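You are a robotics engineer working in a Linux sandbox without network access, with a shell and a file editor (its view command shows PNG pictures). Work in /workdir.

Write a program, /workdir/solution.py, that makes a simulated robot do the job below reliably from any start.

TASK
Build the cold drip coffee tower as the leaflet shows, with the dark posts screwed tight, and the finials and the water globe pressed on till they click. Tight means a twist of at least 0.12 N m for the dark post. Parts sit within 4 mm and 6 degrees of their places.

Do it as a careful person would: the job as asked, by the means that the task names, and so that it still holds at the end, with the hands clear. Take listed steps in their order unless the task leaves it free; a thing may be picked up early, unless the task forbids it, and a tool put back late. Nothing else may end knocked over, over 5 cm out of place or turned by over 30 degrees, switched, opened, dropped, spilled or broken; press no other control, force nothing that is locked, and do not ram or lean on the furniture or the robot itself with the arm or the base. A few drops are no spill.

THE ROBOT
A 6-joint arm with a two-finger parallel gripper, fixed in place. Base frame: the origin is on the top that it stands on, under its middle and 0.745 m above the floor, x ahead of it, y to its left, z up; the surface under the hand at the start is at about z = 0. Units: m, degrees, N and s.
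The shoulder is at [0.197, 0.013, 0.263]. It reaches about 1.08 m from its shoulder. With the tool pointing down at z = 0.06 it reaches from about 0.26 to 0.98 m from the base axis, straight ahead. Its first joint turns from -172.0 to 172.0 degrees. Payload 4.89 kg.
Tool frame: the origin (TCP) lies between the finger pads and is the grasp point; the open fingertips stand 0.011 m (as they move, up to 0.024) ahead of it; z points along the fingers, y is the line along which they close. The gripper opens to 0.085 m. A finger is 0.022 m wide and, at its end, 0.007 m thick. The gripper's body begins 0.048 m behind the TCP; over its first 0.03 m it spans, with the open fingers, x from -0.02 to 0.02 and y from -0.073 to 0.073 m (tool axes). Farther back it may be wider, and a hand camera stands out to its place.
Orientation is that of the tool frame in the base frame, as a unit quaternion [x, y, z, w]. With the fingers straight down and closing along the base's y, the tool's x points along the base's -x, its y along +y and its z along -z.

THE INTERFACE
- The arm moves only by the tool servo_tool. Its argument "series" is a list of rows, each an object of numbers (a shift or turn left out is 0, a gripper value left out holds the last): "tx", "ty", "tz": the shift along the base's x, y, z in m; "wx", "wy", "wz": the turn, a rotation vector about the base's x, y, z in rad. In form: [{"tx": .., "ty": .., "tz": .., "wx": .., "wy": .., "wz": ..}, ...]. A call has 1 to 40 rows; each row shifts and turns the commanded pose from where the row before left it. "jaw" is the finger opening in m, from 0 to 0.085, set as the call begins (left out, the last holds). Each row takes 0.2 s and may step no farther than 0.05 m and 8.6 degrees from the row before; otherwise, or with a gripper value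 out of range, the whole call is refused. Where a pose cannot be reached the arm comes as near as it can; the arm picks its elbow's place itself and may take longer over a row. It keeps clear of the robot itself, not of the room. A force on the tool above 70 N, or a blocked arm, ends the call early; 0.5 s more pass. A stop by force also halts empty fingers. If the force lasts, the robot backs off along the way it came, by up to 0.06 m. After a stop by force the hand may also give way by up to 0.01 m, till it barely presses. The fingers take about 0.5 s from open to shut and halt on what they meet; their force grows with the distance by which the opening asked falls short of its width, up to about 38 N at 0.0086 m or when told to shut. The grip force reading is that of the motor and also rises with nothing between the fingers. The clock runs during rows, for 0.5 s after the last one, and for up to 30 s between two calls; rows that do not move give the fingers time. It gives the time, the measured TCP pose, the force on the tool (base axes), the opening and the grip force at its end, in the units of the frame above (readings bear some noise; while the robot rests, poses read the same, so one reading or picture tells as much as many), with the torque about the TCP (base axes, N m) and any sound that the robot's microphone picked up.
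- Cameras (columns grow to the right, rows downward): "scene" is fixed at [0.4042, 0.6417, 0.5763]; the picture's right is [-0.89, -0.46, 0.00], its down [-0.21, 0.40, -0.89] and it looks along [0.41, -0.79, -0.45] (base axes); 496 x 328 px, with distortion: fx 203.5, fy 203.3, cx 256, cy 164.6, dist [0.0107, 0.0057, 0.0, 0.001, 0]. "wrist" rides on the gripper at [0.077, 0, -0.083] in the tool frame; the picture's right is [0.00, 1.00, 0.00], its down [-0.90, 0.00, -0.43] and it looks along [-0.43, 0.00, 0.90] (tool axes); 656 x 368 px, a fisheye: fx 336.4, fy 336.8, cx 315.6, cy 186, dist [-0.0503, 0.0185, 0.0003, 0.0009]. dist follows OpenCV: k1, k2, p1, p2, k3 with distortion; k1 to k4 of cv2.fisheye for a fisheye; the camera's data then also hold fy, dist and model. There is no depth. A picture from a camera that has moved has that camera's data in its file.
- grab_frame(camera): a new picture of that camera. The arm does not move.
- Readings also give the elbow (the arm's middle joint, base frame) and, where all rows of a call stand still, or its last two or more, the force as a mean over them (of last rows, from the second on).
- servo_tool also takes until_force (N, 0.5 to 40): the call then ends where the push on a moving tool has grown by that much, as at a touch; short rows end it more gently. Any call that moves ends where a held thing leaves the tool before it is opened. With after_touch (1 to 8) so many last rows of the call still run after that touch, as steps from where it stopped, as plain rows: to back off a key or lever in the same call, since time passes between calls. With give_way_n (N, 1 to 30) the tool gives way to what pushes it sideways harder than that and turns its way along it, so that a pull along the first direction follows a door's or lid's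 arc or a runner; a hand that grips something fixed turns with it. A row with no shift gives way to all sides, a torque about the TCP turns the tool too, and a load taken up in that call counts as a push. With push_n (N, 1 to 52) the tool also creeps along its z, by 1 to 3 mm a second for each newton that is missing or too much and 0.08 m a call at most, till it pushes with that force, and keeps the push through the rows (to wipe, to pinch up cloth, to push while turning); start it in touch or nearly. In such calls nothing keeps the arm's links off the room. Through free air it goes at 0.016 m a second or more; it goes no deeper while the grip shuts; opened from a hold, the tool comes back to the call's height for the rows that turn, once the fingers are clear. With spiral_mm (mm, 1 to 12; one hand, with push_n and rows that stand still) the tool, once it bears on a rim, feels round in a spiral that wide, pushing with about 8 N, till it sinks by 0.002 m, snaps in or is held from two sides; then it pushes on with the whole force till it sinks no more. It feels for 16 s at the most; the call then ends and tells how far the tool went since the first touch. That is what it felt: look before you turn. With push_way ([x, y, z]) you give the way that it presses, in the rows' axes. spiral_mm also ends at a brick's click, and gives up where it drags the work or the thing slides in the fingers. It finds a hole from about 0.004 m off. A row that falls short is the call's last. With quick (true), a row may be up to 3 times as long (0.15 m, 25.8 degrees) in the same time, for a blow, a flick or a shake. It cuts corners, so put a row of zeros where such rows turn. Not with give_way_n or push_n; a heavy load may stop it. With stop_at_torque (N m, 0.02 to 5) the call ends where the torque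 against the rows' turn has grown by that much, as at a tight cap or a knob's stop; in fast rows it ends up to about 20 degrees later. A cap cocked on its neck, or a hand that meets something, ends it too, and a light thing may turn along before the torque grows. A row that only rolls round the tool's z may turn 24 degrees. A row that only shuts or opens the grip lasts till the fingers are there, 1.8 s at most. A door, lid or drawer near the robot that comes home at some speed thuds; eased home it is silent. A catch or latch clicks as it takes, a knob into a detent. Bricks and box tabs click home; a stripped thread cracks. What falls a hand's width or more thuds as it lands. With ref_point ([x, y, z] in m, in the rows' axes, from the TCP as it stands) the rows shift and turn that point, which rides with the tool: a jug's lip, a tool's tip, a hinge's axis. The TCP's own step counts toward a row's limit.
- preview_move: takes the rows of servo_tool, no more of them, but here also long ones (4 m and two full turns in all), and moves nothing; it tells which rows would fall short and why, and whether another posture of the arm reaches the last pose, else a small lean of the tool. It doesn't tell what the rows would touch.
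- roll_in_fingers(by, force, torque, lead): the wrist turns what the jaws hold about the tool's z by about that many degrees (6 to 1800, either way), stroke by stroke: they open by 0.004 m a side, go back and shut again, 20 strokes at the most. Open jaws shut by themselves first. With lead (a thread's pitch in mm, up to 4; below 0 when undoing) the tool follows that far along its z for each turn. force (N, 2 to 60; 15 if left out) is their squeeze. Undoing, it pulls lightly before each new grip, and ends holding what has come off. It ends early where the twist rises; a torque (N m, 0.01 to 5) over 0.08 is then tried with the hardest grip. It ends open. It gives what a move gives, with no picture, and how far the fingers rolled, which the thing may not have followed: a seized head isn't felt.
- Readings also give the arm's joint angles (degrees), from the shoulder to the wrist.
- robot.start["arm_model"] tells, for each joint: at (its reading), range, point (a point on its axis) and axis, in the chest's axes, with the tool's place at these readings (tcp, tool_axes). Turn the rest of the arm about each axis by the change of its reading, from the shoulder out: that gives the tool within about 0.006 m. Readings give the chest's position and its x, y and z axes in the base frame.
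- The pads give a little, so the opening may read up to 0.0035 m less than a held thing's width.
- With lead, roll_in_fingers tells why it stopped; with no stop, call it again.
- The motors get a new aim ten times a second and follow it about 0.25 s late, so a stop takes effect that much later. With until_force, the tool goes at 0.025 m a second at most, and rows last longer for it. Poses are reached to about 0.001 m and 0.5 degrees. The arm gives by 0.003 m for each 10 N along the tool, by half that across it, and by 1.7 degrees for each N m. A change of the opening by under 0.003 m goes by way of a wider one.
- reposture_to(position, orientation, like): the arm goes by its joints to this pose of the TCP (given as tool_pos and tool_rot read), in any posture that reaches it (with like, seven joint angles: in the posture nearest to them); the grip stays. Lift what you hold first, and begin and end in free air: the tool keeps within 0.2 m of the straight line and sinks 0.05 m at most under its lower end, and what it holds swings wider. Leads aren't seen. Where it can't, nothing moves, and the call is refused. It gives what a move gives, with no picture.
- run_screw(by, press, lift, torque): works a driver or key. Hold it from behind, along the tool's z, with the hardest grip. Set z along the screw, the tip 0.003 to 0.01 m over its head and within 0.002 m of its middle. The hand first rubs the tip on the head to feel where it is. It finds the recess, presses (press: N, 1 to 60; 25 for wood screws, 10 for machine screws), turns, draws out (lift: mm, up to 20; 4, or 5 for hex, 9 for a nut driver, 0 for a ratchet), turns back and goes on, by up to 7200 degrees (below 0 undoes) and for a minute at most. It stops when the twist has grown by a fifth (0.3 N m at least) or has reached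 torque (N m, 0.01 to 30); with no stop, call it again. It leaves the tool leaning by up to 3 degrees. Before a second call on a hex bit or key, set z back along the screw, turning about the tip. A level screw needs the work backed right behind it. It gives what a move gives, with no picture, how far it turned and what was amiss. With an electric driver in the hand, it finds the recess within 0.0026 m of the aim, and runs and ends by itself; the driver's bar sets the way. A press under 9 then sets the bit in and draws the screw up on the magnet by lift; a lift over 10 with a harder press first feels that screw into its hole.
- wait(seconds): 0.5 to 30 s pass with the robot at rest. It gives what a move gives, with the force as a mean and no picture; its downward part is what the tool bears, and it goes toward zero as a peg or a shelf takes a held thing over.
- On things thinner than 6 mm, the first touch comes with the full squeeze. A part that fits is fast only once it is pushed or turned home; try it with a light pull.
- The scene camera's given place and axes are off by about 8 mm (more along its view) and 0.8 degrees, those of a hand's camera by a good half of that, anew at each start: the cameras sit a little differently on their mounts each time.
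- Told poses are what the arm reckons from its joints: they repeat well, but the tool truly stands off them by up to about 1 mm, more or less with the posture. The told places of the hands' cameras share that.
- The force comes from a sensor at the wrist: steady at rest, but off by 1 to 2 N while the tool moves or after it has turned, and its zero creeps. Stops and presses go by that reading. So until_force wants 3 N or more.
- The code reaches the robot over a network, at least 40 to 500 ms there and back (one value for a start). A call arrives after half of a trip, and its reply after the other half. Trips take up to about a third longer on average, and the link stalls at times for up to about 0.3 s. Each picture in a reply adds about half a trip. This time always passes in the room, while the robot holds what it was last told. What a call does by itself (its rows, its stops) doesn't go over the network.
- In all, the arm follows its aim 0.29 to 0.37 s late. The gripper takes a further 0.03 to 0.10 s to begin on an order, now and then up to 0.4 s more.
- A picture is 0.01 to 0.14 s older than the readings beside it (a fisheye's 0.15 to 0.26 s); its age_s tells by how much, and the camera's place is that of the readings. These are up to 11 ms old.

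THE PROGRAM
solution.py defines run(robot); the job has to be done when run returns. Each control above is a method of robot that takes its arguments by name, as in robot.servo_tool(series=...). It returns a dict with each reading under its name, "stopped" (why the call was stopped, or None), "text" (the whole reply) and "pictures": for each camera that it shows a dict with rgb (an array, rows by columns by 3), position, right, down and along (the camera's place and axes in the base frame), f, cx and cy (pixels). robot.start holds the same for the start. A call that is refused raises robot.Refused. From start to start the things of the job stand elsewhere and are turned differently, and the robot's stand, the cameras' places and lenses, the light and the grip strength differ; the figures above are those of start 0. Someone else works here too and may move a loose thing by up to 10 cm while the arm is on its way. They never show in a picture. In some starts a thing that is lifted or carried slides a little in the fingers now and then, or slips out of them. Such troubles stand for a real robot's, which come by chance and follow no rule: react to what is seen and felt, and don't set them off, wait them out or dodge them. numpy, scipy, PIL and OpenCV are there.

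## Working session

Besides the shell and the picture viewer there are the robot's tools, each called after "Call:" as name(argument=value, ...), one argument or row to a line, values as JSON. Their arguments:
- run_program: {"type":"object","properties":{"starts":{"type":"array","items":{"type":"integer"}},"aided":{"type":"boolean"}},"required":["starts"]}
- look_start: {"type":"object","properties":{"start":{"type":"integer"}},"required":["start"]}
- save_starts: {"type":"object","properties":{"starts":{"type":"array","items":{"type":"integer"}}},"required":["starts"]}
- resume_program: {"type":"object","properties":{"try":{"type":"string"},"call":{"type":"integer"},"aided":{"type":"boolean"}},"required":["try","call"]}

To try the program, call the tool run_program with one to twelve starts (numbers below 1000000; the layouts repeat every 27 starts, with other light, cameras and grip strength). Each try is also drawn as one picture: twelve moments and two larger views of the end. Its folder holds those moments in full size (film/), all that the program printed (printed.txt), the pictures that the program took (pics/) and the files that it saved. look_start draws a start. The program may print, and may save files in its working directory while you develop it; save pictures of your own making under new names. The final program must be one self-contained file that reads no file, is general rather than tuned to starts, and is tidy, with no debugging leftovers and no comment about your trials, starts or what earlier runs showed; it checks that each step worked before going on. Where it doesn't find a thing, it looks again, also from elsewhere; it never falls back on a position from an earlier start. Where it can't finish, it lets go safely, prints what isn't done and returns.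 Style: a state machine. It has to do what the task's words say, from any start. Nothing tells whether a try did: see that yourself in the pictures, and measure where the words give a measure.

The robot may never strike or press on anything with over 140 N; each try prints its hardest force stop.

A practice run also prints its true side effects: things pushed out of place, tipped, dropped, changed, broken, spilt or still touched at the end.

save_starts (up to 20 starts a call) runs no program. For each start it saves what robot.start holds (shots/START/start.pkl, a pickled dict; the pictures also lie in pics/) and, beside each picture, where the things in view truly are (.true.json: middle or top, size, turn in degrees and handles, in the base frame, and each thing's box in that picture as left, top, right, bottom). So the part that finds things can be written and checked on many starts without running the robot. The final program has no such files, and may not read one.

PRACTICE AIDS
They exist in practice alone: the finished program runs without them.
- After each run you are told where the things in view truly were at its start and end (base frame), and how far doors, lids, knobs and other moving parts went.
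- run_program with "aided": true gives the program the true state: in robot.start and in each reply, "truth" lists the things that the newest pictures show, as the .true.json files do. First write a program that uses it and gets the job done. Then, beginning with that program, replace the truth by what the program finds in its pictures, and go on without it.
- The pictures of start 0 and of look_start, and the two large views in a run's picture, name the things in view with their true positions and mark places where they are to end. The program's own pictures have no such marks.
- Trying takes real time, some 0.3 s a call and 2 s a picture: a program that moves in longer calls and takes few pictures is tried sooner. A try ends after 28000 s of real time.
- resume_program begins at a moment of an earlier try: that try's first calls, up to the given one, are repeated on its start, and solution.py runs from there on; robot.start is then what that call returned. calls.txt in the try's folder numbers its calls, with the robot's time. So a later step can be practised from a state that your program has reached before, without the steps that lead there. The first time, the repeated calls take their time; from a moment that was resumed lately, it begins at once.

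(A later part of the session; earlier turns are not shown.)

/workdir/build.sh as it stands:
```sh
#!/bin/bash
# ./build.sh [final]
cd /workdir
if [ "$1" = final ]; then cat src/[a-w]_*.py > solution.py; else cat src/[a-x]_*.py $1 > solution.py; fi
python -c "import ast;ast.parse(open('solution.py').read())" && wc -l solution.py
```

Call:
run_program(
  starts=[148,149,150,151,152,153,154,155,156,157,158,159],
)

```text
start 148: the program ran to its end; ended at 1249 s after 547 calls; force stops 0; side effects: none; picture: runs/036_start148/film.png
truly, at the start (base frame, m): tower base middle [0.676, -0.18, 0.018], turned 130.0 degrees; pale post middle [0.808, -0.426, 0.082], turned 130.0 degrees; pale post middle [0.769, -0.38, 0.082], turned 130.0 degrees; pale post middle [0.731, -0.334, 0.082], turned 130.0 degrees; coffee carafe middle [0.617, -0.021, 0.041], turned -41.0 degrees; wide ring plate middle [0.895, -0.234, 0.005], turned -54.0 degrees; grounds glass middle [0.373, -0.082, 0.035], turned 68.0 degrees; ceramic filter middle [0.47, 0.2, 0.025], turned 43.0 degrees; drip dish middle [0.709, 0.014, 0.009], turned 45.0 degrees; valve plate middle [1.019, -0.356, 0.005], turned 26.0 degrees; drip valve middle [0.651, 0.106, 0.026], turned 135.0 degrees; globe lid middle [0.396, 0.032, 0.016], turned -57.0 degrees; dark post middle [0.854, -0.388, 0.079], turned 130.0 degrees; brass finial middle [0.382, 0.123, 0.013], turned 135.0 degrees; dark post middle [0.815, -0.342, 0.079], turned 130.0 degrees; brass finial middle [0.437, 0.079, 0.013], turned 114.0 degrees
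truly, at the end (base frame, m): tower base middle [0.675, -0.18, 0.018], turned 130.0 degrees; pale post middle [0.735, -0.202, 0.188], turned 148.0 degrees; pale post middle [0.626, -0.221, 0.188], turned -152.0 degrees; pale post middle [0.663, -0.117, 0.188], turned 93.0 degrees; coffee carafe middle [0.674, -0.179, 0.065], turned -101.0 degrees; wide ring plate middle [0.689, -0.186, 0.121], turned -110.0 degrees; grounds glass middle [0.673, -0.18, 0.153], turned 78.0 degrees; ceramic filter middle [0.673, -0.18, 0.155], turned 3.0 degrees; drip dish middle [0.673, -0.18, 0.19], turned 26.0 degrees; valve plate middle [0.689, -0.185, 0.235], turned -110.0 degrees; drip valve middle [0.673, -0.18, 0.236], turned 115.0 degrees; globe lid middle [0.672, -0.18, 0.338], turned -67.0 degrees; dark post middle [0.735, -0.201, 0.083], turned 80.0 degrees; brass finial middle [0.626, -0.221, 0.253], turned 83.0 degrees; dark post middle [0.626, -0.221, 0.083], turned 100.0 degrees; brass finial middle [0.735, -0.202, 0.253], turned 94.0 degrees
APPROACH: the finial is not seen as it was
The tower is built.
real time 1468 cpu 60 calls 547 MB 401

start 149: the program ran to its end; ended at 1395 s after 634 calls; force stops 0; side effects: none; picture: runs/036_start149/film.png
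truly, at the start (base frame, m): tower base middle [0.635, -0.18, 0.018], turned 116.0 degrees; pale post middle [0.803, -0.503, 0.082], turned 130.0 degrees; pale post middle [0.765, -0.457, 0.082], turned 130.0 degrees; pale post middle [0.726, -0.411, 0.082], turned 130.0 degrees; coffee carafe middle [0.49, -0.041, 0.041], turned 39.0 degrees; wide ring plate middle [0.893, -0.2, 0.005], turned 56.0 degrees; grounds glass middle [0.396, -0.076, 0.035], turned 60.0 degrees; ceramic filter middle [0.617, 0.113, 0.025], turned 99.0 degrees; drip dish middle [0.559, 0.026, 0.009], turned 72.0 degrees; valve plate middle [1.022, -0.338, 0.005], turned -152.0 degrees; drip valve middle [0.814, -0.298, 0.026], turned 0.0 degrees; globe lid middle [0.453, 0.089, 0.016], turned 32.0 degrees; dark post middle [0.849, -0.464, 0.079], turned 130.0 degrees; brass finial middle [0.72, -0.07, 0.013], turned -50.0 degrees; dark post middle [0.811, -0.418, 0.079], turned 130.0 degrees; brass finial middle [0.319, 0.113, 0.013], turned -8.0 degrees
truly, at the end (base frame, m): tower base middle [0.633, -0.18, 0.018], turned 115.0 degrees; pale post middle [0.686, -0.216, 0.188], turned 134.0 degrees; pale post middle [0.575, -0.206, 0.188], turned -165.0 degrees; pale post middle [0.639, -0.116, 0.188], turned 76.0 degrees; coffee carafe middle [0.633, -0.179, 0.065], turned 24.0 degrees; wide ring plate middle [0.635, -0.164, 0.121], turned -5.0 degrees; grounds glass middle [0.634, -0.179, 0.153], turned 58.0 degrees; ceramic filter middle [0.634, -0.179, 0.155], turned 64.0 degrees; drip dish middle [0.634, -0.18, 0.19], turned 46.0 degrees; valve plate middle [0.619, -0.186, 0.235], turned 115.0 degrees; drip valve middle [0.633, -0.179, 0.236], turned -5.0 degrees; globe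 lid middle [0.633, -0.179, 0.338], turned 8.0 degrees; dark post middle [0.686, -0.216, 0.083], turned 81.0 degrees; brass finial middle [0.575, -0.206, 0.253], turned -23.0 degrees; dark post middle [0.575, -0.206, 0.083], turned 95.0 degrees; brass finial middle [0.686, -0.216, 0.253], turned -90.0 degrees
CARRY: the glass is not in the fingers
CARRY: the finial is not in the fingers
The tower is built.
real time 1595 cpu 79 calls 634 MB 404

start 150: the program ran to its end; ended at 1192 s after 504 calls; force stops 0; side effects: none; picture: runs/036_start150/film.png
truly, at the start (base frame, m): tower base middle [0.675, -0.173, 0.018], turned 135.0 degrees; pale post middle [0.785, -0.481, 0.082], turned 135.0 degrees; pale post middle [0.742, -0.438, 0.082], turned 135.0 degrees; pale post middle [0.7, -0.396, 0.082], turned 135.0 degrees; coffee carafe middle [0.478, -0.134, 0.041], turned 138.0 degrees; wide ring plate middle [0.865, -0.233, 0.005], turned 141.0 degrees; grounds glass middle [0.569, 0.042, 0.035], turned 121.0 degrees; ceramic filter middle [0.754, -0.013, 0.025], turned -160.0 degrees; drip dish middle [0.545, -0.065, 0.009], turned -86.0 degrees; valve plate middle [0.964, -0.358, 0.005], turned -128.0 degrees; drip valve middle [0.677, 0.104, 0.026], turned 102.0 degrees; globe lid middle [0.446, 0.065, 0.016], turned -16.0 degrees; dark post middle [0.827, -0.438, 0.079], turned 135.0 degrees; brass finial middle [0.451, 0.181, 0.013], turned 127.0 degrees; dark post middle [0.785, -0.396, 0.079], turned 135.0 degrees; brass finial middle [0.505, 0.23, 0.013], turned -89.0 degrees
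truly, at the end (base frame, m): tower base middle [0.675, -0.172, 0.018], turned 135.0 degrees; pale post middle [0.736, -0.189, 0.188], turned 159.0 degrees; pale post middle [0.629, -0.217, 0.188], turned -141.0 degrees; pale post middle [0.658, -0.11, 0.188], turned 100.0 degrees; coffee carafe middle [0.674, -0.171, 0.065], turned 163.0 degrees; wide ring plate middle [0.69, -0.176, 0.121], turned -105.0 degrees; grounds glass middle [0.674, -0.172, 0.153], turned 105.0 degrees; drip dish middle [0.673, -0.171, 0.19], turned -92.0 degrees; valve plate middle [0.662, -0.183, 0.235], turned 135.0 degrees; drip valve middle [0.673, -0.172, 0.236], turned 87.0 degrees; globe lid middle [0.672, -0.172, 0.338], turned -32.0 degrees; dark post middle [0.736, -0.189, 0.083], turned -107.0 degrees; brass finial middle [0.658, -0.11, 0.253], turned 83.0 degrees; dark post middle [0.629, -0.217, 0.083], turned 105.0 degrees; brass finial middle [0.629, -0.217, 0.253], turned -144.0 degrees; dark post middle [0.658, -0.111, 0.083], turned 115.0 degrees
The tower is built.
real time 1421 cpu 52 calls 504 MB 392

start 151: the program ran to its end; ended at 1206 s after 496 calls; force stops 0; side effects: none; picture: runs/036_start151/film.png
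truly, at the start (base frame, m): tower base middle [0.565, -0.132, 0.018], turned 137.0 degrees; pale post middle [0.698, -0.385, 0.082], turned 139.0 degrees; pale post middle [0.652, -0.346, 0.082], turned 139.0 degrees; pale post middle [0.607, -0.307, 0.082], turned 139.0 degrees; coffee carafe middle [0.459, 0.04, 0.041], turned 129.0 degrees; wide ring plate middle [0.794, -0.232, 0.005], turned 50.0 degrees; grounds glass middle [0.472, 0.265, 0.035], turned 9.0 degrees; ceramic filter middle [0.553, 0.078, 0.025], turned -102.0 degrees; drip dish middle [0.431, 0.176, 0.009], turned 35.0 degrees; valve plate middle [0.967, -0.285, 0.005], turned 146.0 degrees; drip valve middle [0.779, -0.059, 0.026], turned 160.0 degrees; globe lid middle [0.61, 0.143, 0.016], turned 128.0 degrees; dark post middle [0.737, -0.339, 0.079], turned 139.0 degrees; brass finial middle [0.241, 0.115, 0.013], turned -1.0 degrees; dark post middle [0.691, -0.3, 0.079], turned 139.0 degrees; dark post middle [0.646, -0.261, 0.079], turned 139.0 degrees
truly, at the end (base frame, m): tower base middle [0.563, -0.131, 0.018], turned 136.0 degrees; pale post middle [0.625, -0.146, 0.188], turned 166.0 degrees; pale post middle [0.518, -0.177, 0.188], turned -136.0 degrees; pale post middle [0.545, -0.069, 0.188], turned 106.0 degrees; coffee carafe middle [0.562, -0.13, 0.065], turned 67.0 degrees; wide ring plate middle [0.558, -0.115, 0.121], turned 16.0 degrees; grounds glass middle [0.562, -0.13, 0.153], turned -44.0 degrees; ceramic filter middle [0.561, -0.129, 0.155], turned -126.0 degrees; drip dish middle [0.561, -0.13, 0.19], turned -9.0 degrees; valve plate middle [0.551, -0.142, 0.235], turned 136.0 degrees; drip valve middle [0.561, -0.13, 0.236], turned 166.0 degrees;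 globe lid middle [0.56, -0.13, 0.338], turned 95.0 degrees; dark post middle [0.625, -0.146, 0.083], turned -109.0 degrees; brass finial middle [0.625, -0.146, 0.253], turned -53.0 degrees; dark post middle [0.519, -0.177, 0.083], turned 96.0 degrees; brass finial middle [0.545, -0.069, 0.253], turned -2.0 degrees
GRASP: the fingers met something on their way to the valve plate
The tower is built.
real time 1363 cpu 56 calls 496 MB 397

start 152: the program ran to its end; ended at 1317 s after 576 calls; force stops 0; side effects: none; picture: runs/036_start152/film.png
truly, at the start (base frame, m): tower base middle [0.651, -0.202, 0.018], turned -53.0 degrees; pale post middle [0.773, -0.455, 0.082], turned 138.0 degrees; pale post middle [0.728, -0.414, 0.082], turned 138.0 degrees; pale post middle [0.684, -0.374, 0.082], turned 138.0 degrees; coffee carafe middle [0.534, -0.084, 0.041], turned -159.0 degrees; wide ring plate middle [0.869, -0.267, 0.005], turned -121.0 degrees; grounds glass middle [0.601, 0.056, 0.035], turned 171.0 degrees; ceramic filter middle [0.698, 0.003, 0.025], turned 179.0 degrees; drip dish middle [0.478, 0.008, 0.009], turned 61.0 degrees; valve plate middle [1.011, -0.384, 0.005], turned -128.0 degrees; drip valve middle [0.913, -0.083, 0.026], turned 5.0 degrees; globe lid middle [0.366, 0.043, 0.016], turned -89.0 degrees; dark post middle [0.813, -0.41, 0.079], turned 138.0 degrees; brass finial middle [0.601, 0.148, 0.013], turned 80.0 degrees; dark post middle [0.769, -0.37, 0.079], turned 138.0 degrees; brass finial middle [0.753, -0.121, 0.013], turned -110.0 degrees
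truly, at the end (base frame, m): tower base middle [0.651, -0.202, 0.018], turned -54.0 degrees; pale post middle [0.658, -0.265, 0.188], turned 94.0 degrees; pale post middle [0.592, -0.176, 0.188], turned 152.0 degrees; pale post middle [0.702, -0.164, 0.188], turned -146.0 degrees; coffee carafe middle [0.651, -0.202, 0.065], turned 147.0 degrees; wide ring plate middle [0.653, -0.217, 0.121], turned -173.0 degrees; grounds glass middle [0.651, -0.202, 0.153], turned 146.0 degrees; ceramic filter middle [0.651, -0.202, 0.155], turned 163.0 degrees; drip dish middle [0.651, -0.202, 0.19], turned 47.0 degrees; valve plate middle [0.652, -0.218, 0.235], turned -174.0 degrees; drip valve middle [0.65, -0.202, 0.236], turned -10.0 degrees; globe lid middle [0.65, -0.202, 0.338], turned -102.0 degrees; dark post middle [0.658, -0.265, 0.083], turned 81.0 degrees; brass finial middle [0.592, -0.176, 0.253], turned 41.0 degrees; dark post middle [0.592, -0.176, 0.083], turned 112.0 degrees; brass finial middle [0.658, -0.265, 0.253], turned -144.0 degrees
GRASP: the fingers did not close on the filter as they should
The tower is built.
real time 1510 cpu 68 calls 576 MB 452

start 153: the program ran to its end; ended at 1093 s after 501 calls; force stops 0; side effects: none; picture: runs/036_start153/film.png
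truly, at the start (base frame, m): tower base middle [0.678, -0.156, 0.018], turned 130.0 degrees; pale post middle [0.787, -0.419, 0.082], turned 133.0 degrees; pale post middle [0.746, -0.375, 0.082], turned 133.0 degrees; pale post middle [0.705, -0.331, 0.082], turned 133.0 degrees; coffee carafe middle [0.482, -0.094, 0.041], turned 46.0 degrees; wide ring plate middle [0.902, -0.234, 0.005], turned -64.0 degrees; grounds glass middle [0.623, 0.103, 0.035], turned 114.0 degrees; ceramic filter middle [0.527, 0.129, 0.025], turned -135.0 degrees; drip dish middle [0.569, -0.037, 0.009], turned -28.0 degrees; valve plate middle [0.898, -0.489, 0.005], turned 142.0 degrees; drip valve middle [0.572, 0.164, 0.026], turned 119.0 degrees; globe lid middle [0.297, -0.116, 0.016], turned 133.0 degrees; dark post middle [0.831, -0.379, 0.079], turned 133.0 degrees; brass finial middle [0.555, 0.075, 0.013], turned -116.0 degrees; dark post middle [0.79, -0.334, 0.079], turned 133.0 degrees; brass finial middle [0.535, -0.189, 0.013], turned -117.0 degrees
truly, at the end (base frame, m): tower base middle [0.677, -0.157, 0.018], turned 129.0 degrees; pale post middle [0.737, -0.18, 0.188], turned 148.0 degrees; pale post middle [0.627, -0.197, 0.188], turned -148.0 degrees; pale post middle [0.666, -0.094, 0.188], turned 91.0 degrees; coffee carafe middle [0.676, -0.157, 0.065], turned 56.0 degrees; wide ring plate middle [0.692, -0.163, 0.121], turned -111.0 degrees; grounds glass middle [0.677, -0.158, 0.153], turned 84.0 degrees; ceramic filter middle [0.677, -0.158, 0.155], turned 164.0 degrees; drip dish middle [0.677, -0.159, 0.19], turned -39.0 degrees; valve plate middle [0.674, -0.141, 0.235], turned 9.0 degrees; drip valve middle [0.676, -0.157, 0.236], turned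 98.0 degrees; globe lid middle [0.675, -0.157, 0.338], turned 142.0 degrees; dark post middle [0.737, -0.179, 0.083], turned 88.0 degrees; brass finial middle [0.666, -0.094, 0.253], turned -87.0 degrees; dark post middle [0.628, -0.197, 0.083], turned 104.0 degrees; brass finial middle [0.737, -0.18, 0.253], turned -117.0 degrees
The tower is built.
real time 1397 cpu 53 calls 501 MB 361

start 154: the program ran to its end; ended at 1221 s after 533 calls; force stops 0; side effects: none; picture: runs/036_start154/film.png
truly, at the start (base frame, m): tower base middle [0.675, -0.173, 0.018], turned 135.0 degrees; pale post middle [0.771, -0.453, 0.082], turned 129.0 degrees; pale post middle [0.733, -0.407, 0.082], turned 129.0 degrees; pale post middle [0.695, -0.361, 0.082], turned 129.0 degrees; coffee carafe middle [0.52, -0.1, 0.041], turned 115.0 degrees; wide ring plate middle [0.84, -0.26, 0.005], turned -50.0 degrees; grounds glass middle [0.618, -0.034, 0.035], turned 72.0 degrees; ceramic filter middle [0.478, 0.005, 0.025], turned -150.0 degrees; drip dish middle [0.351, -0.068, 0.009], turned -8.0 degrees; valve plate middle [0.994, -0.39, 0.005], turned -120.0 degrees; drip valve middle [1.025, -0.247, 0.026], turned -169.0 degrees; globe lid middle [0.497, 0.151, 0.016], turned -91.0 degrees; dark post middle [0.817, -0.415, 0.079], turned 129.0 degrees; brass finial middle [0.629, 0.135, 0.013], turned -28.0 degrees; dark post middle [0.779, -0.369, 0.079], turned 129.0 degrees; brass finial middle [0.652, 0.039, 0.013], turned 179.0 degrees
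truly, at the end (base frame, m): tower base middle [0.676, -0.173, 0.018], turned 136.0 degrees; pale post middle [0.738, -0.188, 0.188], turned 155.0 degrees; pale post middle [0.631, -0.218, 0.188], turned -145.0 degrees; pale post middle [0.658, -0.111, 0.188], turned 96.0 degrees; coffee carafe middle [0.676, -0.172, 0.065], turned 131.0 degrees; wide ring plate middle [0.691, -0.176, 0.121], turned -104.0 degrees; grounds glass middle [0.675, -0.171, 0.153], turned 79.0 degrees; ceramic filter middle [0.674, -0.171, 0.155], turned -157.0 degrees; drip dish middle [0.675, -0.171, 0.19], turned 8.0 degrees; valve plate middle [0.691, -0.176, 0.235], turned -104.0 degrees; drip valve middle [0.675, -0.171, 0.236], turned 174.0 degrees; globe lid middle [0.676, -0.171, 0.338], turned -115.0 degrees; dark post middle [0.738, -0.188, 0.083], turned 87.0 degrees; brass finial middle [0.658, -0.111, 0.253], turned -48.0 degrees; dark post middle [0.631, -0.219, 0.083], turned 96.0 degrees; brass finial middle [0.631, -0.218, 0.253], turned 166.0 degrees
The tower is built.
real time 1425 cpu 52 calls 533 MB 388

start 155: the program ran to its end; ended at 1378 s after 671 calls; force stops 0; side effects: none; picture: runs/036_start155/film.png
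truly, at the start (base frame, m): tower base middle [0.575, -0.209, 0.018], turned 139.0 degrees; pale post middle [0.731, -0.492, 0.082], turned 132.0 degrees; pale post middle [0.691, -0.448, 0.082], turned 132.0 degrees; pale post middle [0.651, -0.403, 0.082], turned 132.0 degrees; coffee carafe middle [0.332, 0.175, 0.041], turned 76.0 degrees; wide ring plate middle [0.768, -0.271, 0.005], turned -45.0 degrees; grounds glass middle [0.633, -0.07, 0.035], turned 147.0 degrees; ceramic filter middle [0.443, -0.146, 0.025], turned -125.0 degrees; drip dish middle [0.403, -0.078, 0.009], turned -145.0 degrees; valve plate middle [0.89, -0.384, 0.005], turned 128.0 degrees; drip valve middle [0.459, -0.031, 0.026], turned -60.0 degrees; globe lid middle [0.581, -0.004, 0.016], turned 30.0 degrees; dark post middle [0.776, -0.451, 0.079], turned 132.0 degrees; brass finial middle [0.502, -0.101, 0.013], turned 177.0 degrees; dark post middle [0.735, -0.407, 0.079], turned 132.0 degrees; brass finial middle [0.448, 0.02, 0.013], turned -53.0 degrees
truly, at the end (base frame, m): tower base middle [0.574, -0.209, 0.018], turned 138.0 degrees; pale post middle [0.532, -0.256, 0.188], turned -131.0 degrees; pale post middle [0.637, -0.223, 0.188], turned -27.0 degrees; pale post middle [0.555, -0.147, 0.188], turned 110.0 degrees; coffee carafe middle [0.574, -0.209, 0.065], turned 74.0 degrees; wide ring plate middle [0.569, -0.194, 0.121], turned 18.0 degrees; grounds glass middle [0.573, -0.209, 0.153], turned 140.0 degrees; ceramic filter middle [0.573, -0.209, 0.155], turned -115.0 degrees; drip dish middle [0.573, -0.209, 0.19], turned 173.0 degrees; valve plate middle [0.59, -0.212, 0.235], turned -102.0 degrees; drip valve middle [0.573, -0.209, 0.236], turned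 163.0 degrees; globe lid middle [0.573, -0.209, 0.338], turned 18.0 degrees; dark post middle [0.637, -0.222, 0.083], turned -117.0 degrees; brass finial middle [0.532, -0.256, 0.253], turned 170.0 degrees; dark post middle [0.532, -0.256, 0.083], turned 91.0 degrees; brass finial middle [0.555, -0.147, 0.253], turned 15.0 degrees
CARRY: the pale post is not in the fingers
CARRY: the valve is not in the fingers
GRASP: the fingers did not close on the globe as they should
The tower is built.
real time 1635 cpu 113 calls 671 MB 413

start 156: the simulator could not run this start; take another

start 157: the program ran to its end; ended at 1311 s after 562 calls; force stops 0; side effects: none; picture: runs/036_start157/film.png
truly, at the start (base frame, m): tower base middle [0.671, -0.177, 0.018], turned 138.0 degrees; pale post middle [0.761, -0.445, 0.082], turned 123.0 degrees; pale post middle [0.728, -0.395, 0.082], turned 123.0 degrees; pale post middle [0.695, -0.344, 0.082], turned 123.0 degrees; coffee carafe middle [0.433, -0.007, 0.041], turned 98.0 degrees; wide ring plate middle [0.855, -0.265, 0.005], turned -43.0 degrees; grounds glass middle [0.616, 0.066, 0.035], turned -23.0 degrees; ceramic filter middle [0.74, -0.014, 0.025], turned 12.0 degrees; drip dish middle [0.464, 0.226, 0.009], turned -36.0 degrees; valve plate middle [1.002, -0.381, 0.005], turned -53.0 degrees; drip valve middle [0.641, -0.016, 0.026], turned 124.0 degrees; globe lid middle [0.501, 0.129, 0.016], turned 66.0 degrees; dark post middle [0.811, -0.412, 0.079], turned 123.0 degrees; brass finial middle [0.499, -0.075, 0.013], turned 97.0 degrees; dark post middle [0.778, -0.362, 0.079], turned 123.0 degrees; brass finial middle [0.59, 0.18, 0.013], turned 59.0 degrees
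truly, at the end (base frame, m): tower base middle [0.671, -0.177, 0.018], turned 138.0 degrees; pale post middle [0.734, -0.191, 0.188], turned 147.0 degrees; pale post middle [0.628, -0.224, 0.188], turned -148.0 degrees; pale post middle [0.651, -0.116, 0.188], turned 90.0 degrees; coffee carafe middle [0.671, -0.177, 0.065], turned 106.0 degrees; wide ring plate middle [0.687, -0.181, 0.121], turned -102.0 degrees; grounds glass middle [0.672, -0.178, 0.153], turned -46.0 degrees; drip dish middle [0.671, -0.178, 0.19], turned -158.0 degrees; valve plate middle [0.687, -0.181, 0.235], turned -102.0 degrees; drip valve middle [0.671, -0.177, 0.236], turned 152.0 degrees; globe lid middle [0.671, -0.178, 0.338], turned 34.0 degrees; dark post middle [0.734, -0.19, 0.083], turned 90.0 degrees; brass finial middle [0.651, -0.116, 0.253], turned 103.0 degrees; dark post middle [0.628, -0.224, 0.083], turned 100.0 degrees; brass finial middle [0.628, -0.224, 0.253], turned 31.0 degrees; dark post middle [0.651, -0.116, 0.083], turned 111.0 degrees
CHECK: the finial is no longer where it was
The tower is built.
real time 1467 cpu 60 calls 562 MB 400

start 158: the program ran to its end; ended at 1125 s after 519 calls; force stops 0; side effects: none; picture: runs/036_start158/film.png
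truly, at the start (base frame, m): tower base middle [0.64, -0.138, 0.018], turned 135.0 degrees; pale post middle [0.75, -0.445, 0.082], turned 135.0 degrees; pale post middle [0.707, -0.403, 0.082], turned 135.0 degrees; pale post middle [0.665, -0.361, 0.082], turned 135.0 degrees; coffee carafe middle [0.431, -0.081, 0.041], turned -53.0 degrees; wide ring plate middle [0.784, -0.234, 0.005], turned 44.0 degrees; grounds glass middle [0.493, 0.223, 0.035], turned 26.0 degrees; ceramic filter middle [0.848, -0.099, 0.025], turned -98.0 degrees; drip dish middle [0.595, -0.282, 0.009], turned 47.0 degrees; valve plate middle [0.956, -0.323, 0.005], turned -13.0 degrees; drip valve middle [0.895, -0.172, 0.026], turned 35.0 degrees; globe lid middle [0.677, 0.045, 0.016], turned 113.0 degrees; dark post middle [0.792, -0.403, 0.079], turned 135.0 degrees; brass finial middle [0.582, 0.154, 0.013], turned 1.0 degrees; dark post middle [0.75, -0.361, 0.079], turned 135.0 degrees; brass finial middle [0.435, 0.251, 0.013], turned -153.0 degrees
truly, at the end (base frame, m): tower base middle [0.64, -0.138, 0.018], turned 135.0 degrees; pale post middle [0.702, -0.154, 0.188], turned 160.0 degrees; pale post middle [0.595, -0.182, 0.188], turned -142.0 degrees; pale post middle [0.625, -0.076, 0.188], turned 99.0 degrees; coffee carafe middle [0.641, -0.138, 0.065], turned -38.0 degrees; wide ring plate middle [0.637, -0.122, 0.121], turned 15.0 degrees; grounds glass middle [0.641, -0.138, 0.153], turned -9.0 degrees; ceramic filter middle [0.642, -0.139, 0.155], turned -104.0 degrees; drip dish middle [0.642, -0.138, 0.19], turned 21.0 degrees; valve plate middle [0.63, -0.15, 0.235], turned 135.0 degrees; drip valve middle [0.641, -0.138, 0.236], turned 39.0 degrees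; globe lid middle [0.641, -0.139, 0.338], turned 97.0 degrees; dark post middle [0.702, -0.155, 0.083], turned -110.0 degrees; brass finial middle [0.595, -0.183, 0.253], turned -7.0 degrees; dark post middle [0.595, -0.183, 0.083], turned 99.0 degrees; brass finial middle [0.625, -0.076, 0.253], turned 151.0 degrees
The tower is built.
real time 1355 cpu 51 calls 519 MB 361

start 159: the program ran to its end; ended at 1272 s after 528 calls; force stops 0; side effects: none; picture: runs/036_start159/film.png
truly, at the start (base frame, m): tower base middle [0.662, -0.16, 0.018], turned 135.0 degrees; pale post middle [0.829, -0.5, 0.082], turned 131.0 degrees; pale post middle [0.79, -0.455, 0.082], turned 131.0 degrees; pale post middle [0.751, -0.41, 0.082], turned 131.0 degrees; coffee carafe middle [0.395, 0.061, 0.041], turned -96.0 degrees; wide ring plate middle [0.884, -0.272, 0.005], turned -46.0 degrees; grounds glass middle [0.723, 0.006, 0.035], turned -127.0 degrees; ceramic filter middle [0.504, 0.26, 0.025], turned 148.0 degrees; drip dish middle [0.489, 0.123, 0.009], turned 135.0 degrees; valve plate middle [1.005, -0.401, 0.005], turned 39.0 degrees; drip valve middle [0.875, -0.103, 0.026], turned -158.0 degrees; globe lid middle [0.486, -0.125, 0.016], turned -82.0 degrees; dark post middle [0.875, -0.461, 0.079], turned 131.0 degrees; brass finial middle [0.639, 0.0, 0.013], turned 96.0 degrees; dark post middle [0.835, -0.416, 0.079], turned 131.0 degrees; brass finial middle [0.43, 0.198, 0.013], turned -28.0 degrees
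truly, at the end (base frame, m): tower base middle [0.661, -0.158, 0.018], turned 135.0 degrees; pale post middle [0.616, -0.203, 0.188], turned -145.0 degrees; pale post middle [0.643, -0.097, 0.188], turned 96.0 degrees; coffee carafe middle [0.66, -0.157, 0.065], turned -161.0 degrees; wide ring plate middle [0.656, -0.142, 0.121], turned 15.0 degrees; grounds glass middle [0.66, -0.157, 0.153], turned -141.0 degrees; ceramic filter middle [0.659, -0.158, 0.155], turned 104.0 degrees; drip dish middle [0.659, -0.157, 0.19], turned 110.0 degrees; valve plate middle [0.656, -0.142, 0.235], turned 15.0 degrees; drip valve middle [0.659, -0.157, 0.236], turned -142.0 degrees; globe lid middle [0.659, -0.157, 0.338], turned -77.0 degrees; brass finial middle [0.723, -0.174, 0.253], turned 125.0 degrees; dark post middle [0.616, -0.204, 0.083], turned 97.0 degrees; brass finial middle [0.616, -0.203, 0.253], turned -173.0 degrees; dark post middle [0.644, -0.097, 0.083], turned 106.0 degrees; brass finial middle [0.643, -0.097, 0.253], turned -150.0 degrees
The tower is built.
real time 1484 cpu 53 calls 528 MB 389
```

```bash
cd /workdir; python sm.py 036 | cut -c1-330
```

```text
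##### runs/036_start148
found 18 of 18 [('dark post', 0.9), ('carafe', 0.86)] [] mount [2.3 1.7 -3.0] [-0.4 -0.1 0.5] | shift valve plate | 
  0 valve plate SLID v13 match 0.21 -> 0.79 [8.0 -0.0 8.5] lean 10.3 | 12 finial:2 pecks | 13 finial:2 pecks | 
  14 finial >> APPROACH: the finial is not seen as it was | found 4 of 4 [] [('finial', '[0.499 0.056 0.013]', 0, 0, 1.35)] mount [2.3 1.7 -3.0] [-0.4 -0.1 0.5] | found 4 of 4 [] [('finial', '[0.499 0.057 0.013]', 0, 0, 1.39)] mount [2.3 1.7 -3.0] [-0.4 -0.1 0.5] | 
  17 lid >> The tower is built. | 
  17 lid >> real time 1468 cpu 60 calls 547 MB 401
  low: v47 pale post 0.44, v71 finial 0.01, v71 finial 0.04
##### runs/036_start149
found 18 of 18 [] [] mount [-0.7 0.0 -4.4] [-0.1 0.2 0.5] | shift valve plate | 
  0 valve plate SLID v13 match 0.28 -> 0.93 [0.8 -0.0 4.2] lean 3.8 | shift dark post | 
  5 glass ! servo_tool None stopped in row 5: the held thing left the tool; the commanded pose is now the measured one  [-0.4, 0.2, 0.2] 0.0 | 
  5 glass >> CARRY: the glass is not in the fingers | found 13 of 13 [] [('glass', '[0.355 -0.141 0.026]', 90, -124, 1.14)] mount [-0.7 0.0 -4.4] [-0.1 0.2 0.5] | found 13 of 13 [] [('glass', '[0.355 -0.140 0.026]', 90, -124, 1.19)] mount [-0.7 0.0 -4.4] [-0.1 0.2 0.5] | shift glass | 
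  6 filter SLID v60 match 0.68 -> 0.69 [-0.0 -0.0 2.1] lean 0.0 | 
  13 finial ! servo_tool None stopped in row 7: the held thing left the tool; the commanded pose is now the measured one  [-1.0, -1.6, -0.9] 0 | 
  13 finial >> CARRY: the finial is not in the fingers | found 5 of 5 [] [('finial', '[0.227 -0.013 0.009]', 130, -59, 1.1)] mount [-0.7 0.0 -4.4] [-0.1 0.2 0.5] | found 5 of 5 [] [('finial', '[0.227 -0.012 0.009]', 90, -23, 1.23)] mount [-0.7 0.0 -4.4] [-0.1 0.2 0.5] | 
  17 lid >> The tower is built. | 
  17 lid >> real time 1595 cpu 79 calls 634 MB 404
  low: v18 dark post 0.42
##### runs/036_start150
found 18 of 18 [] [] mount [-4.2 6.0 -4.4] [-0.4 -0.2 0.4] | shift valve plate | 
  17 lid >> The tower is built. | 
  17 lid >> real time 1421 cpu 52 calls 504 MB 392
##### runs/036_start151
found 18 of 18 [] [] mount [-0.9 2.1 6.4] [-0.3 -0.3 0.5] | shift valve plate | 
  0 valve plate >> GRASP: the fingers met something on their way to the valve plate | found 18 of 18 [] [] mount [-0.9 2.1 6.4] [-0.3 -0.3 0.5] | 
  17 lid >> The tower is built. | 
  17 lid >> real time 1363 cpu 56 calls 496 MB 397
##### runs/036_start152
found 18 of 18 [] [] mount [0.1 -0.7 6.9] [-0.1 0.4 0.4] | shift valve plate | shift finial | 0 dark post:3 pecks | 
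  6 filter >> GRASP: the fingers did not close on the filter as they should | found 12 of 12 [] [('filter', '[0.622 -0.055 0.025]', 0, 0, 1.31)] mount [0.1 -0.7 6.9] [-0.1 0.4 0.4] | found 12 of 12 [] [('filter', '[0.622 -0.056 0.025]', 0, 0, 1.36)] mount [0.1 -0.7 6.9] [-0.1 0.4 0.4] | 
  17 lid >> The tower is built. | 
  17 lid >> real time 1510 cpu 68 calls 576 MB 452
  low: v26 dark post 0.43, v44 filter -0.00, v66 pale post 0.43, v72 dark post 0.40
##### runs/036_start153
found 18 of 18 [] [] mount [-3.0 0.2 -10.8] [-0.3 0.1 0.5] | shift valve plate | 
  0 dark post SLID v17 match 0.66 -> 0.79 [0.0 -0.0 2.2] lean 0.0 | 
  11 valve plate SLID v61 match 0.06 -> 0.91 [2.5 -0.4 0.3] lean 0.0 | 
  17 lid >> The tower is built. | 
  17 lid >> real time 1397 cpu 53 calls 501 MB 361
##### runs/036_start154
found 18 of 18 [('globe', 0.91)] [] mount [-3.7 1.4 8.8] [0.1 -0.1 0.6] | shift valve plate | 
  0 valve plate SLID v13 match 0.69 -> 0.91 [-1.9 -0.0 3.3] lean 3.7 | shift valve | 
  17 lid >> The tower is built. | 
  17 lid >> real time 1425 cpu 52 calls 533 MB 388
  low: v46 filter 0.41
##### runs/036_start155
found 18 of 18 [('rack', 0.88)] [] mount [-1.2 3.2 -2.3] [-0.1 0.3 0.6] | shift valve plate | 
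  0 valve plate SLID v13 match 0.54 -> 0.94 [-0.3 -0.0 3.3] lean 3.8 | shift globe | 
  0 globe SLID v17 match 0.37 -> 0.57 [-1.2 0.0 -1.0] lean 0.0 | 0 dark post:2 pecks | 
  9 pale post ! servo_tool thud, thud stopped in row 9: the held thing left the tool; the commanded pose is now the measured one  [-0.2, -0.1, - | 
  9 pale post >> CARRY: the pale post is not in the fingers | found 9 of 9 [('rack', 0.88)] [('pale post', '[0.637 -0.303 0.026]', 75, 93, 1.3)] mount [-1.2 3.2 -2.3] [-0.1 0.3 0.6] | found 9 of 9 [('rack', 0.88)] [('pale post', '[0.637 -0.303 0.024]', 76, 93, 1.32)] mount [-1.2 3.2 -2.3] [-0.1 0.3 0.6] | shift pale post | 
  11 valve plate SLID v80 match 0.26 -> 0.91 [0.6 0.2 -0.1] lean 0.0 | 
  13 finial SLID v88 match 0.23 -> 0.72 [0.6 0.0 3.9] lean 0.0 | 
  15 valve ! servo_tool None stopped in row 7: the held thing left the tool; the commanded pose is now the measured one  [0.2, 0.2, -0.5] 0.0 | 
  15 valve >> CARRY: the valve is not in the fingers | found 3 of 3 [('valve', 0.87), ('rack', 0.88)] [('valve', '[0.435 -0.116 0.011]', 66, 75, 0.87)] mount [-1.2 3.2 -2.3] [-0.1 0.3 0.6] | found 3 of 3 [('rack', 0.88)] [('valve', '[0.434 -0.116 0.011]', 68, 73, 1.15)] mount [-1.2 3.2 -2.3] [-0.1 0.3 0.6] | 
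  16 globe >> GRASP: the fingers did not close on the globe as they should | found 2 of 2 [('rack', 0.88)] [('globe', '[0.416 0.081 0.040]', 0, 0, 1.15)] mount [-1.2 3.2 -2.3] [-0.1 0.3 0.6] | found 2 of 2 [('rack', 0.88)] [('globe', '[0.416 0.080 0.040]', 0, 0, 1.15)] mount [-1.2 3.2 -2.3] [-0.1 0.3 0.6] | 
  17 lid >> The tower is built. | 
  17 lid >> real time 1635 cpu 113 calls 671 MB 413
  low: v110 globe 0.02
##### runs/036_start157
found 18 of 18 [('dark post', 0.91)] [] mount [8.3 2.5 -1.0] [-0.2 0.3 0.7] | shift valve plate | 1 dark post:2 pecks | 
  3 carafe >> CHECK: the finial is no longer where it was | found 14 of 14 [] [('finial', '[0.590 0.180 0.013]', 0, 0, 1.37)] mount [8.3 2.5 -1.0] [-0.2 0.3 0.7] | found 14 of 14 [] [('finial', '[0.590 0.180 0.013]', 0, 0, 1.4)] mount [8.3 2.5 -1.0] [-0.2 0.3 0.7] | 4 ring plate:2 pecks | 9 pale post:3 pecks | 10 pale post:3 pec
  17 lid >> The tower is built. | 
  17 lid >> real time 1467 cpu 60 calls 562 MB 400
  low: v66 dark post -0.02
##### runs/036_start158
found 18 of 18 [('rack', 0.92)] [] mount [4.3 -3.8 3.1] [0.1 0.0 0.5] | shift valve plate | 0 dark post:3 pecks | 4 ring plate:3 pecks | 
  17 lid >> The tower is built. | 
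  17 lid >> real time 1355 cpu 51 calls 519 MB 361
  low: v47 pale post 0.41, v73 pale post 0.38
##### runs/036_start159
found 18 of 18 [] [] mount [-6.7 3.7 0.9] [-0.3 -0.3 0.5] | shift valve plate | shift dark post | 13 finial:2 pecks | 
  17 lid >> The tower is built. | 
  17 lid >> real time 1484 cpu 53 calls 528 MB 389
```

View /workdir/runs/036_start155/film.png

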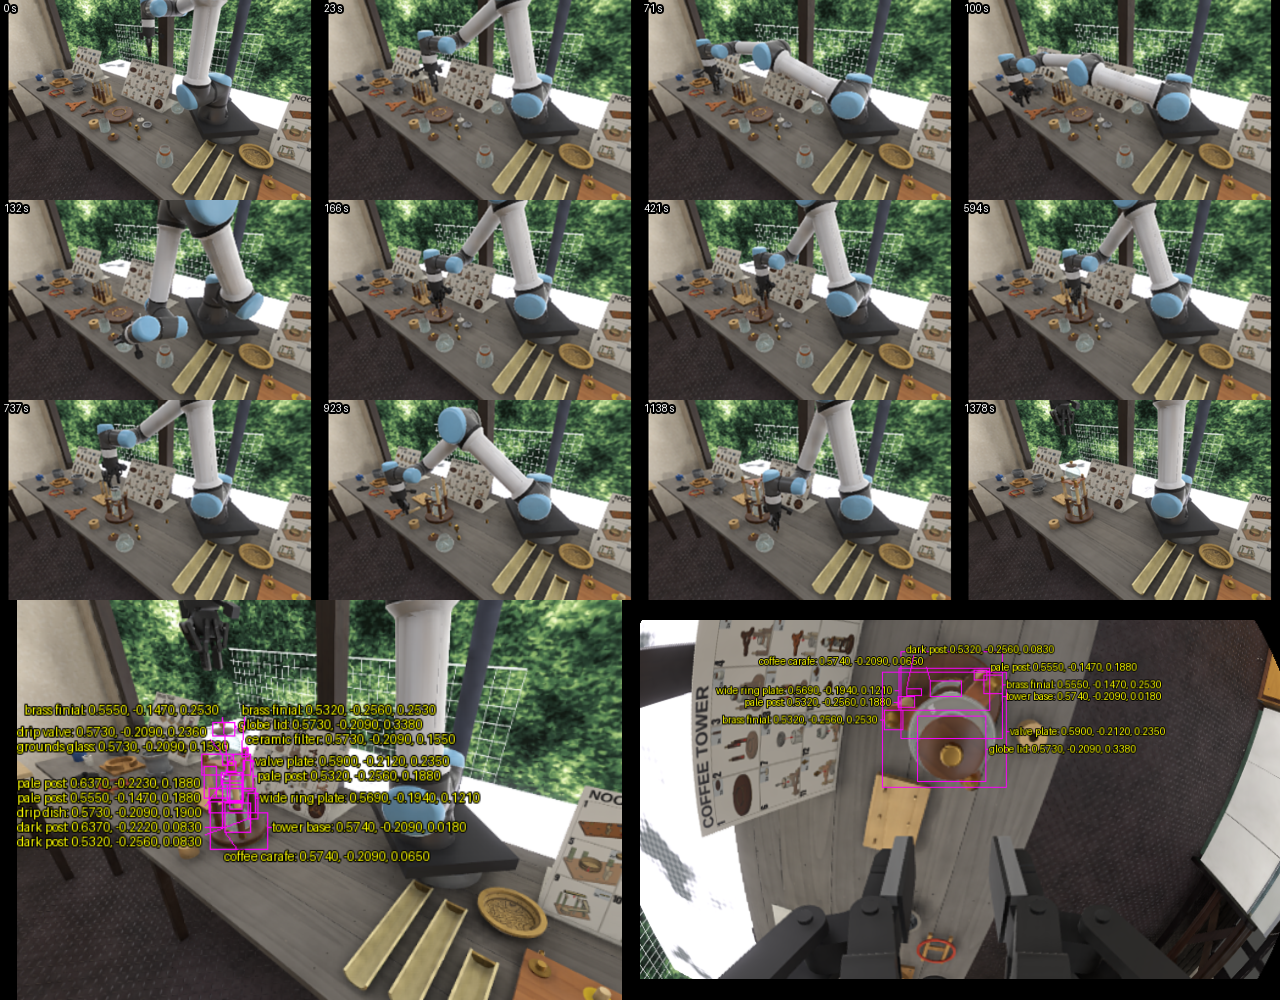

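```bash
cd /workdir; wc -l solution.py; diff -rq src keep/src_v9 | grep -v pycache; grep -n -B3 -A12 "v66" runs/036_start157/log.txt | cut -c1-170 | head -60
```

```text
2257 solution.py
169-    fit v65 pale post x1 dof3 score 0.58 n146 d[0.5 0.7 0.0] r[0.0 0.4 0.0] 
170-    gripped 0.0185 21.7 load [1.1 0.8 100.6]
171-   AIM call 361 t 965.6
172:    held v66 match 0.85 -> 0.85 [0.0 0.0 0.0] lean 0.0 
173:    fit v66 base x10 dof3 score 0.75 n566 d[0.6 -0.9 0.0] r[0.0 0.0 -0.1] 
174:    fit v66 dark post x1 dof2 score -0.02 n14 d[-0.0 -0.0 0.0] r[0.0 0.0 0.0] 
175-    feel 5 from [0.1 -0.0 24.0] to [0.2 -0.0 21.1] F [0.7, 0.6, 0.6] w 0.0185
176-    feel 5 from [0.1 0.1 23.7] to [0.2 0.2 21.1] F [0.2, -0.4, 0.0] w 0.0185
177-    feel 5 from [0.4 0.3 23.7] to [0.3 0.8 5.2] F [0.1, 0.3, 0.6] w 0.0185
178-    fit v67 base x11 dof3 score 0.79 n769 d[-0.3 0.4 0.0] r[0.0 0.0 0.2] 
179-    fit v67 pale post x1 dof3 score 0.88 n211 d[-0.9 0.3 0.2] r[0.0 0.0 0.0] 
180-== step 11 valve plate [0.509 -0.156 0.000] tilt -0 skew 0   call 380 t 993.9
181-    fit v68 valve plate x1 dof3 score 0.93 n395 d[0.4 0.1 0.0] r[0.0 0.0 -0.0] 
182-    fit v68 valve plate x1 dof3 score 0.93 n395 d[0.4 0.1 0.0] r[0.0 0.0 -0.0] 
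183-    feel 6 from [-0.3 0.0 38.0] to [-0.1 -0.1 -0.1] F [-0.2, -0.8, 0.6] w 0.0792
184-    fit v69 valve plate x1 dof3 score 0.92 n341 d[-0.4 -0.1 0.0] r[0.0 0.0 -0.0] 
185-    gripped 0.068 22.0 load [9.1 0.8 18.3]
186-   AIM call 395 t 1022.2
```

```bash
cd /workdir; ./build.sh final; grep -n -i -E "open\(|pickle|truth|debug|start [0-9]|TODO|import " solution.py; awk 'length>120' solution.py | wc -l; python -m pyflakes solution.py 2>/dev/null; md5sum solution.py; cp solution.py keep/final_v9.py
```

```text
2136 solution.py
2:import itertools
3:import re
4:from dataclasses import dataclass
5:from enum import Enum, auto
7:import cv2
8:import numpy as np
9:from scipy.optimize import least_squares
10:from scipy.sparse.csgraph import dijkstra
11:from scipy.spatial.transform import Rotation
0
a9ea66f355b8371f4b6ca08ed93d02f3  solution.py
```

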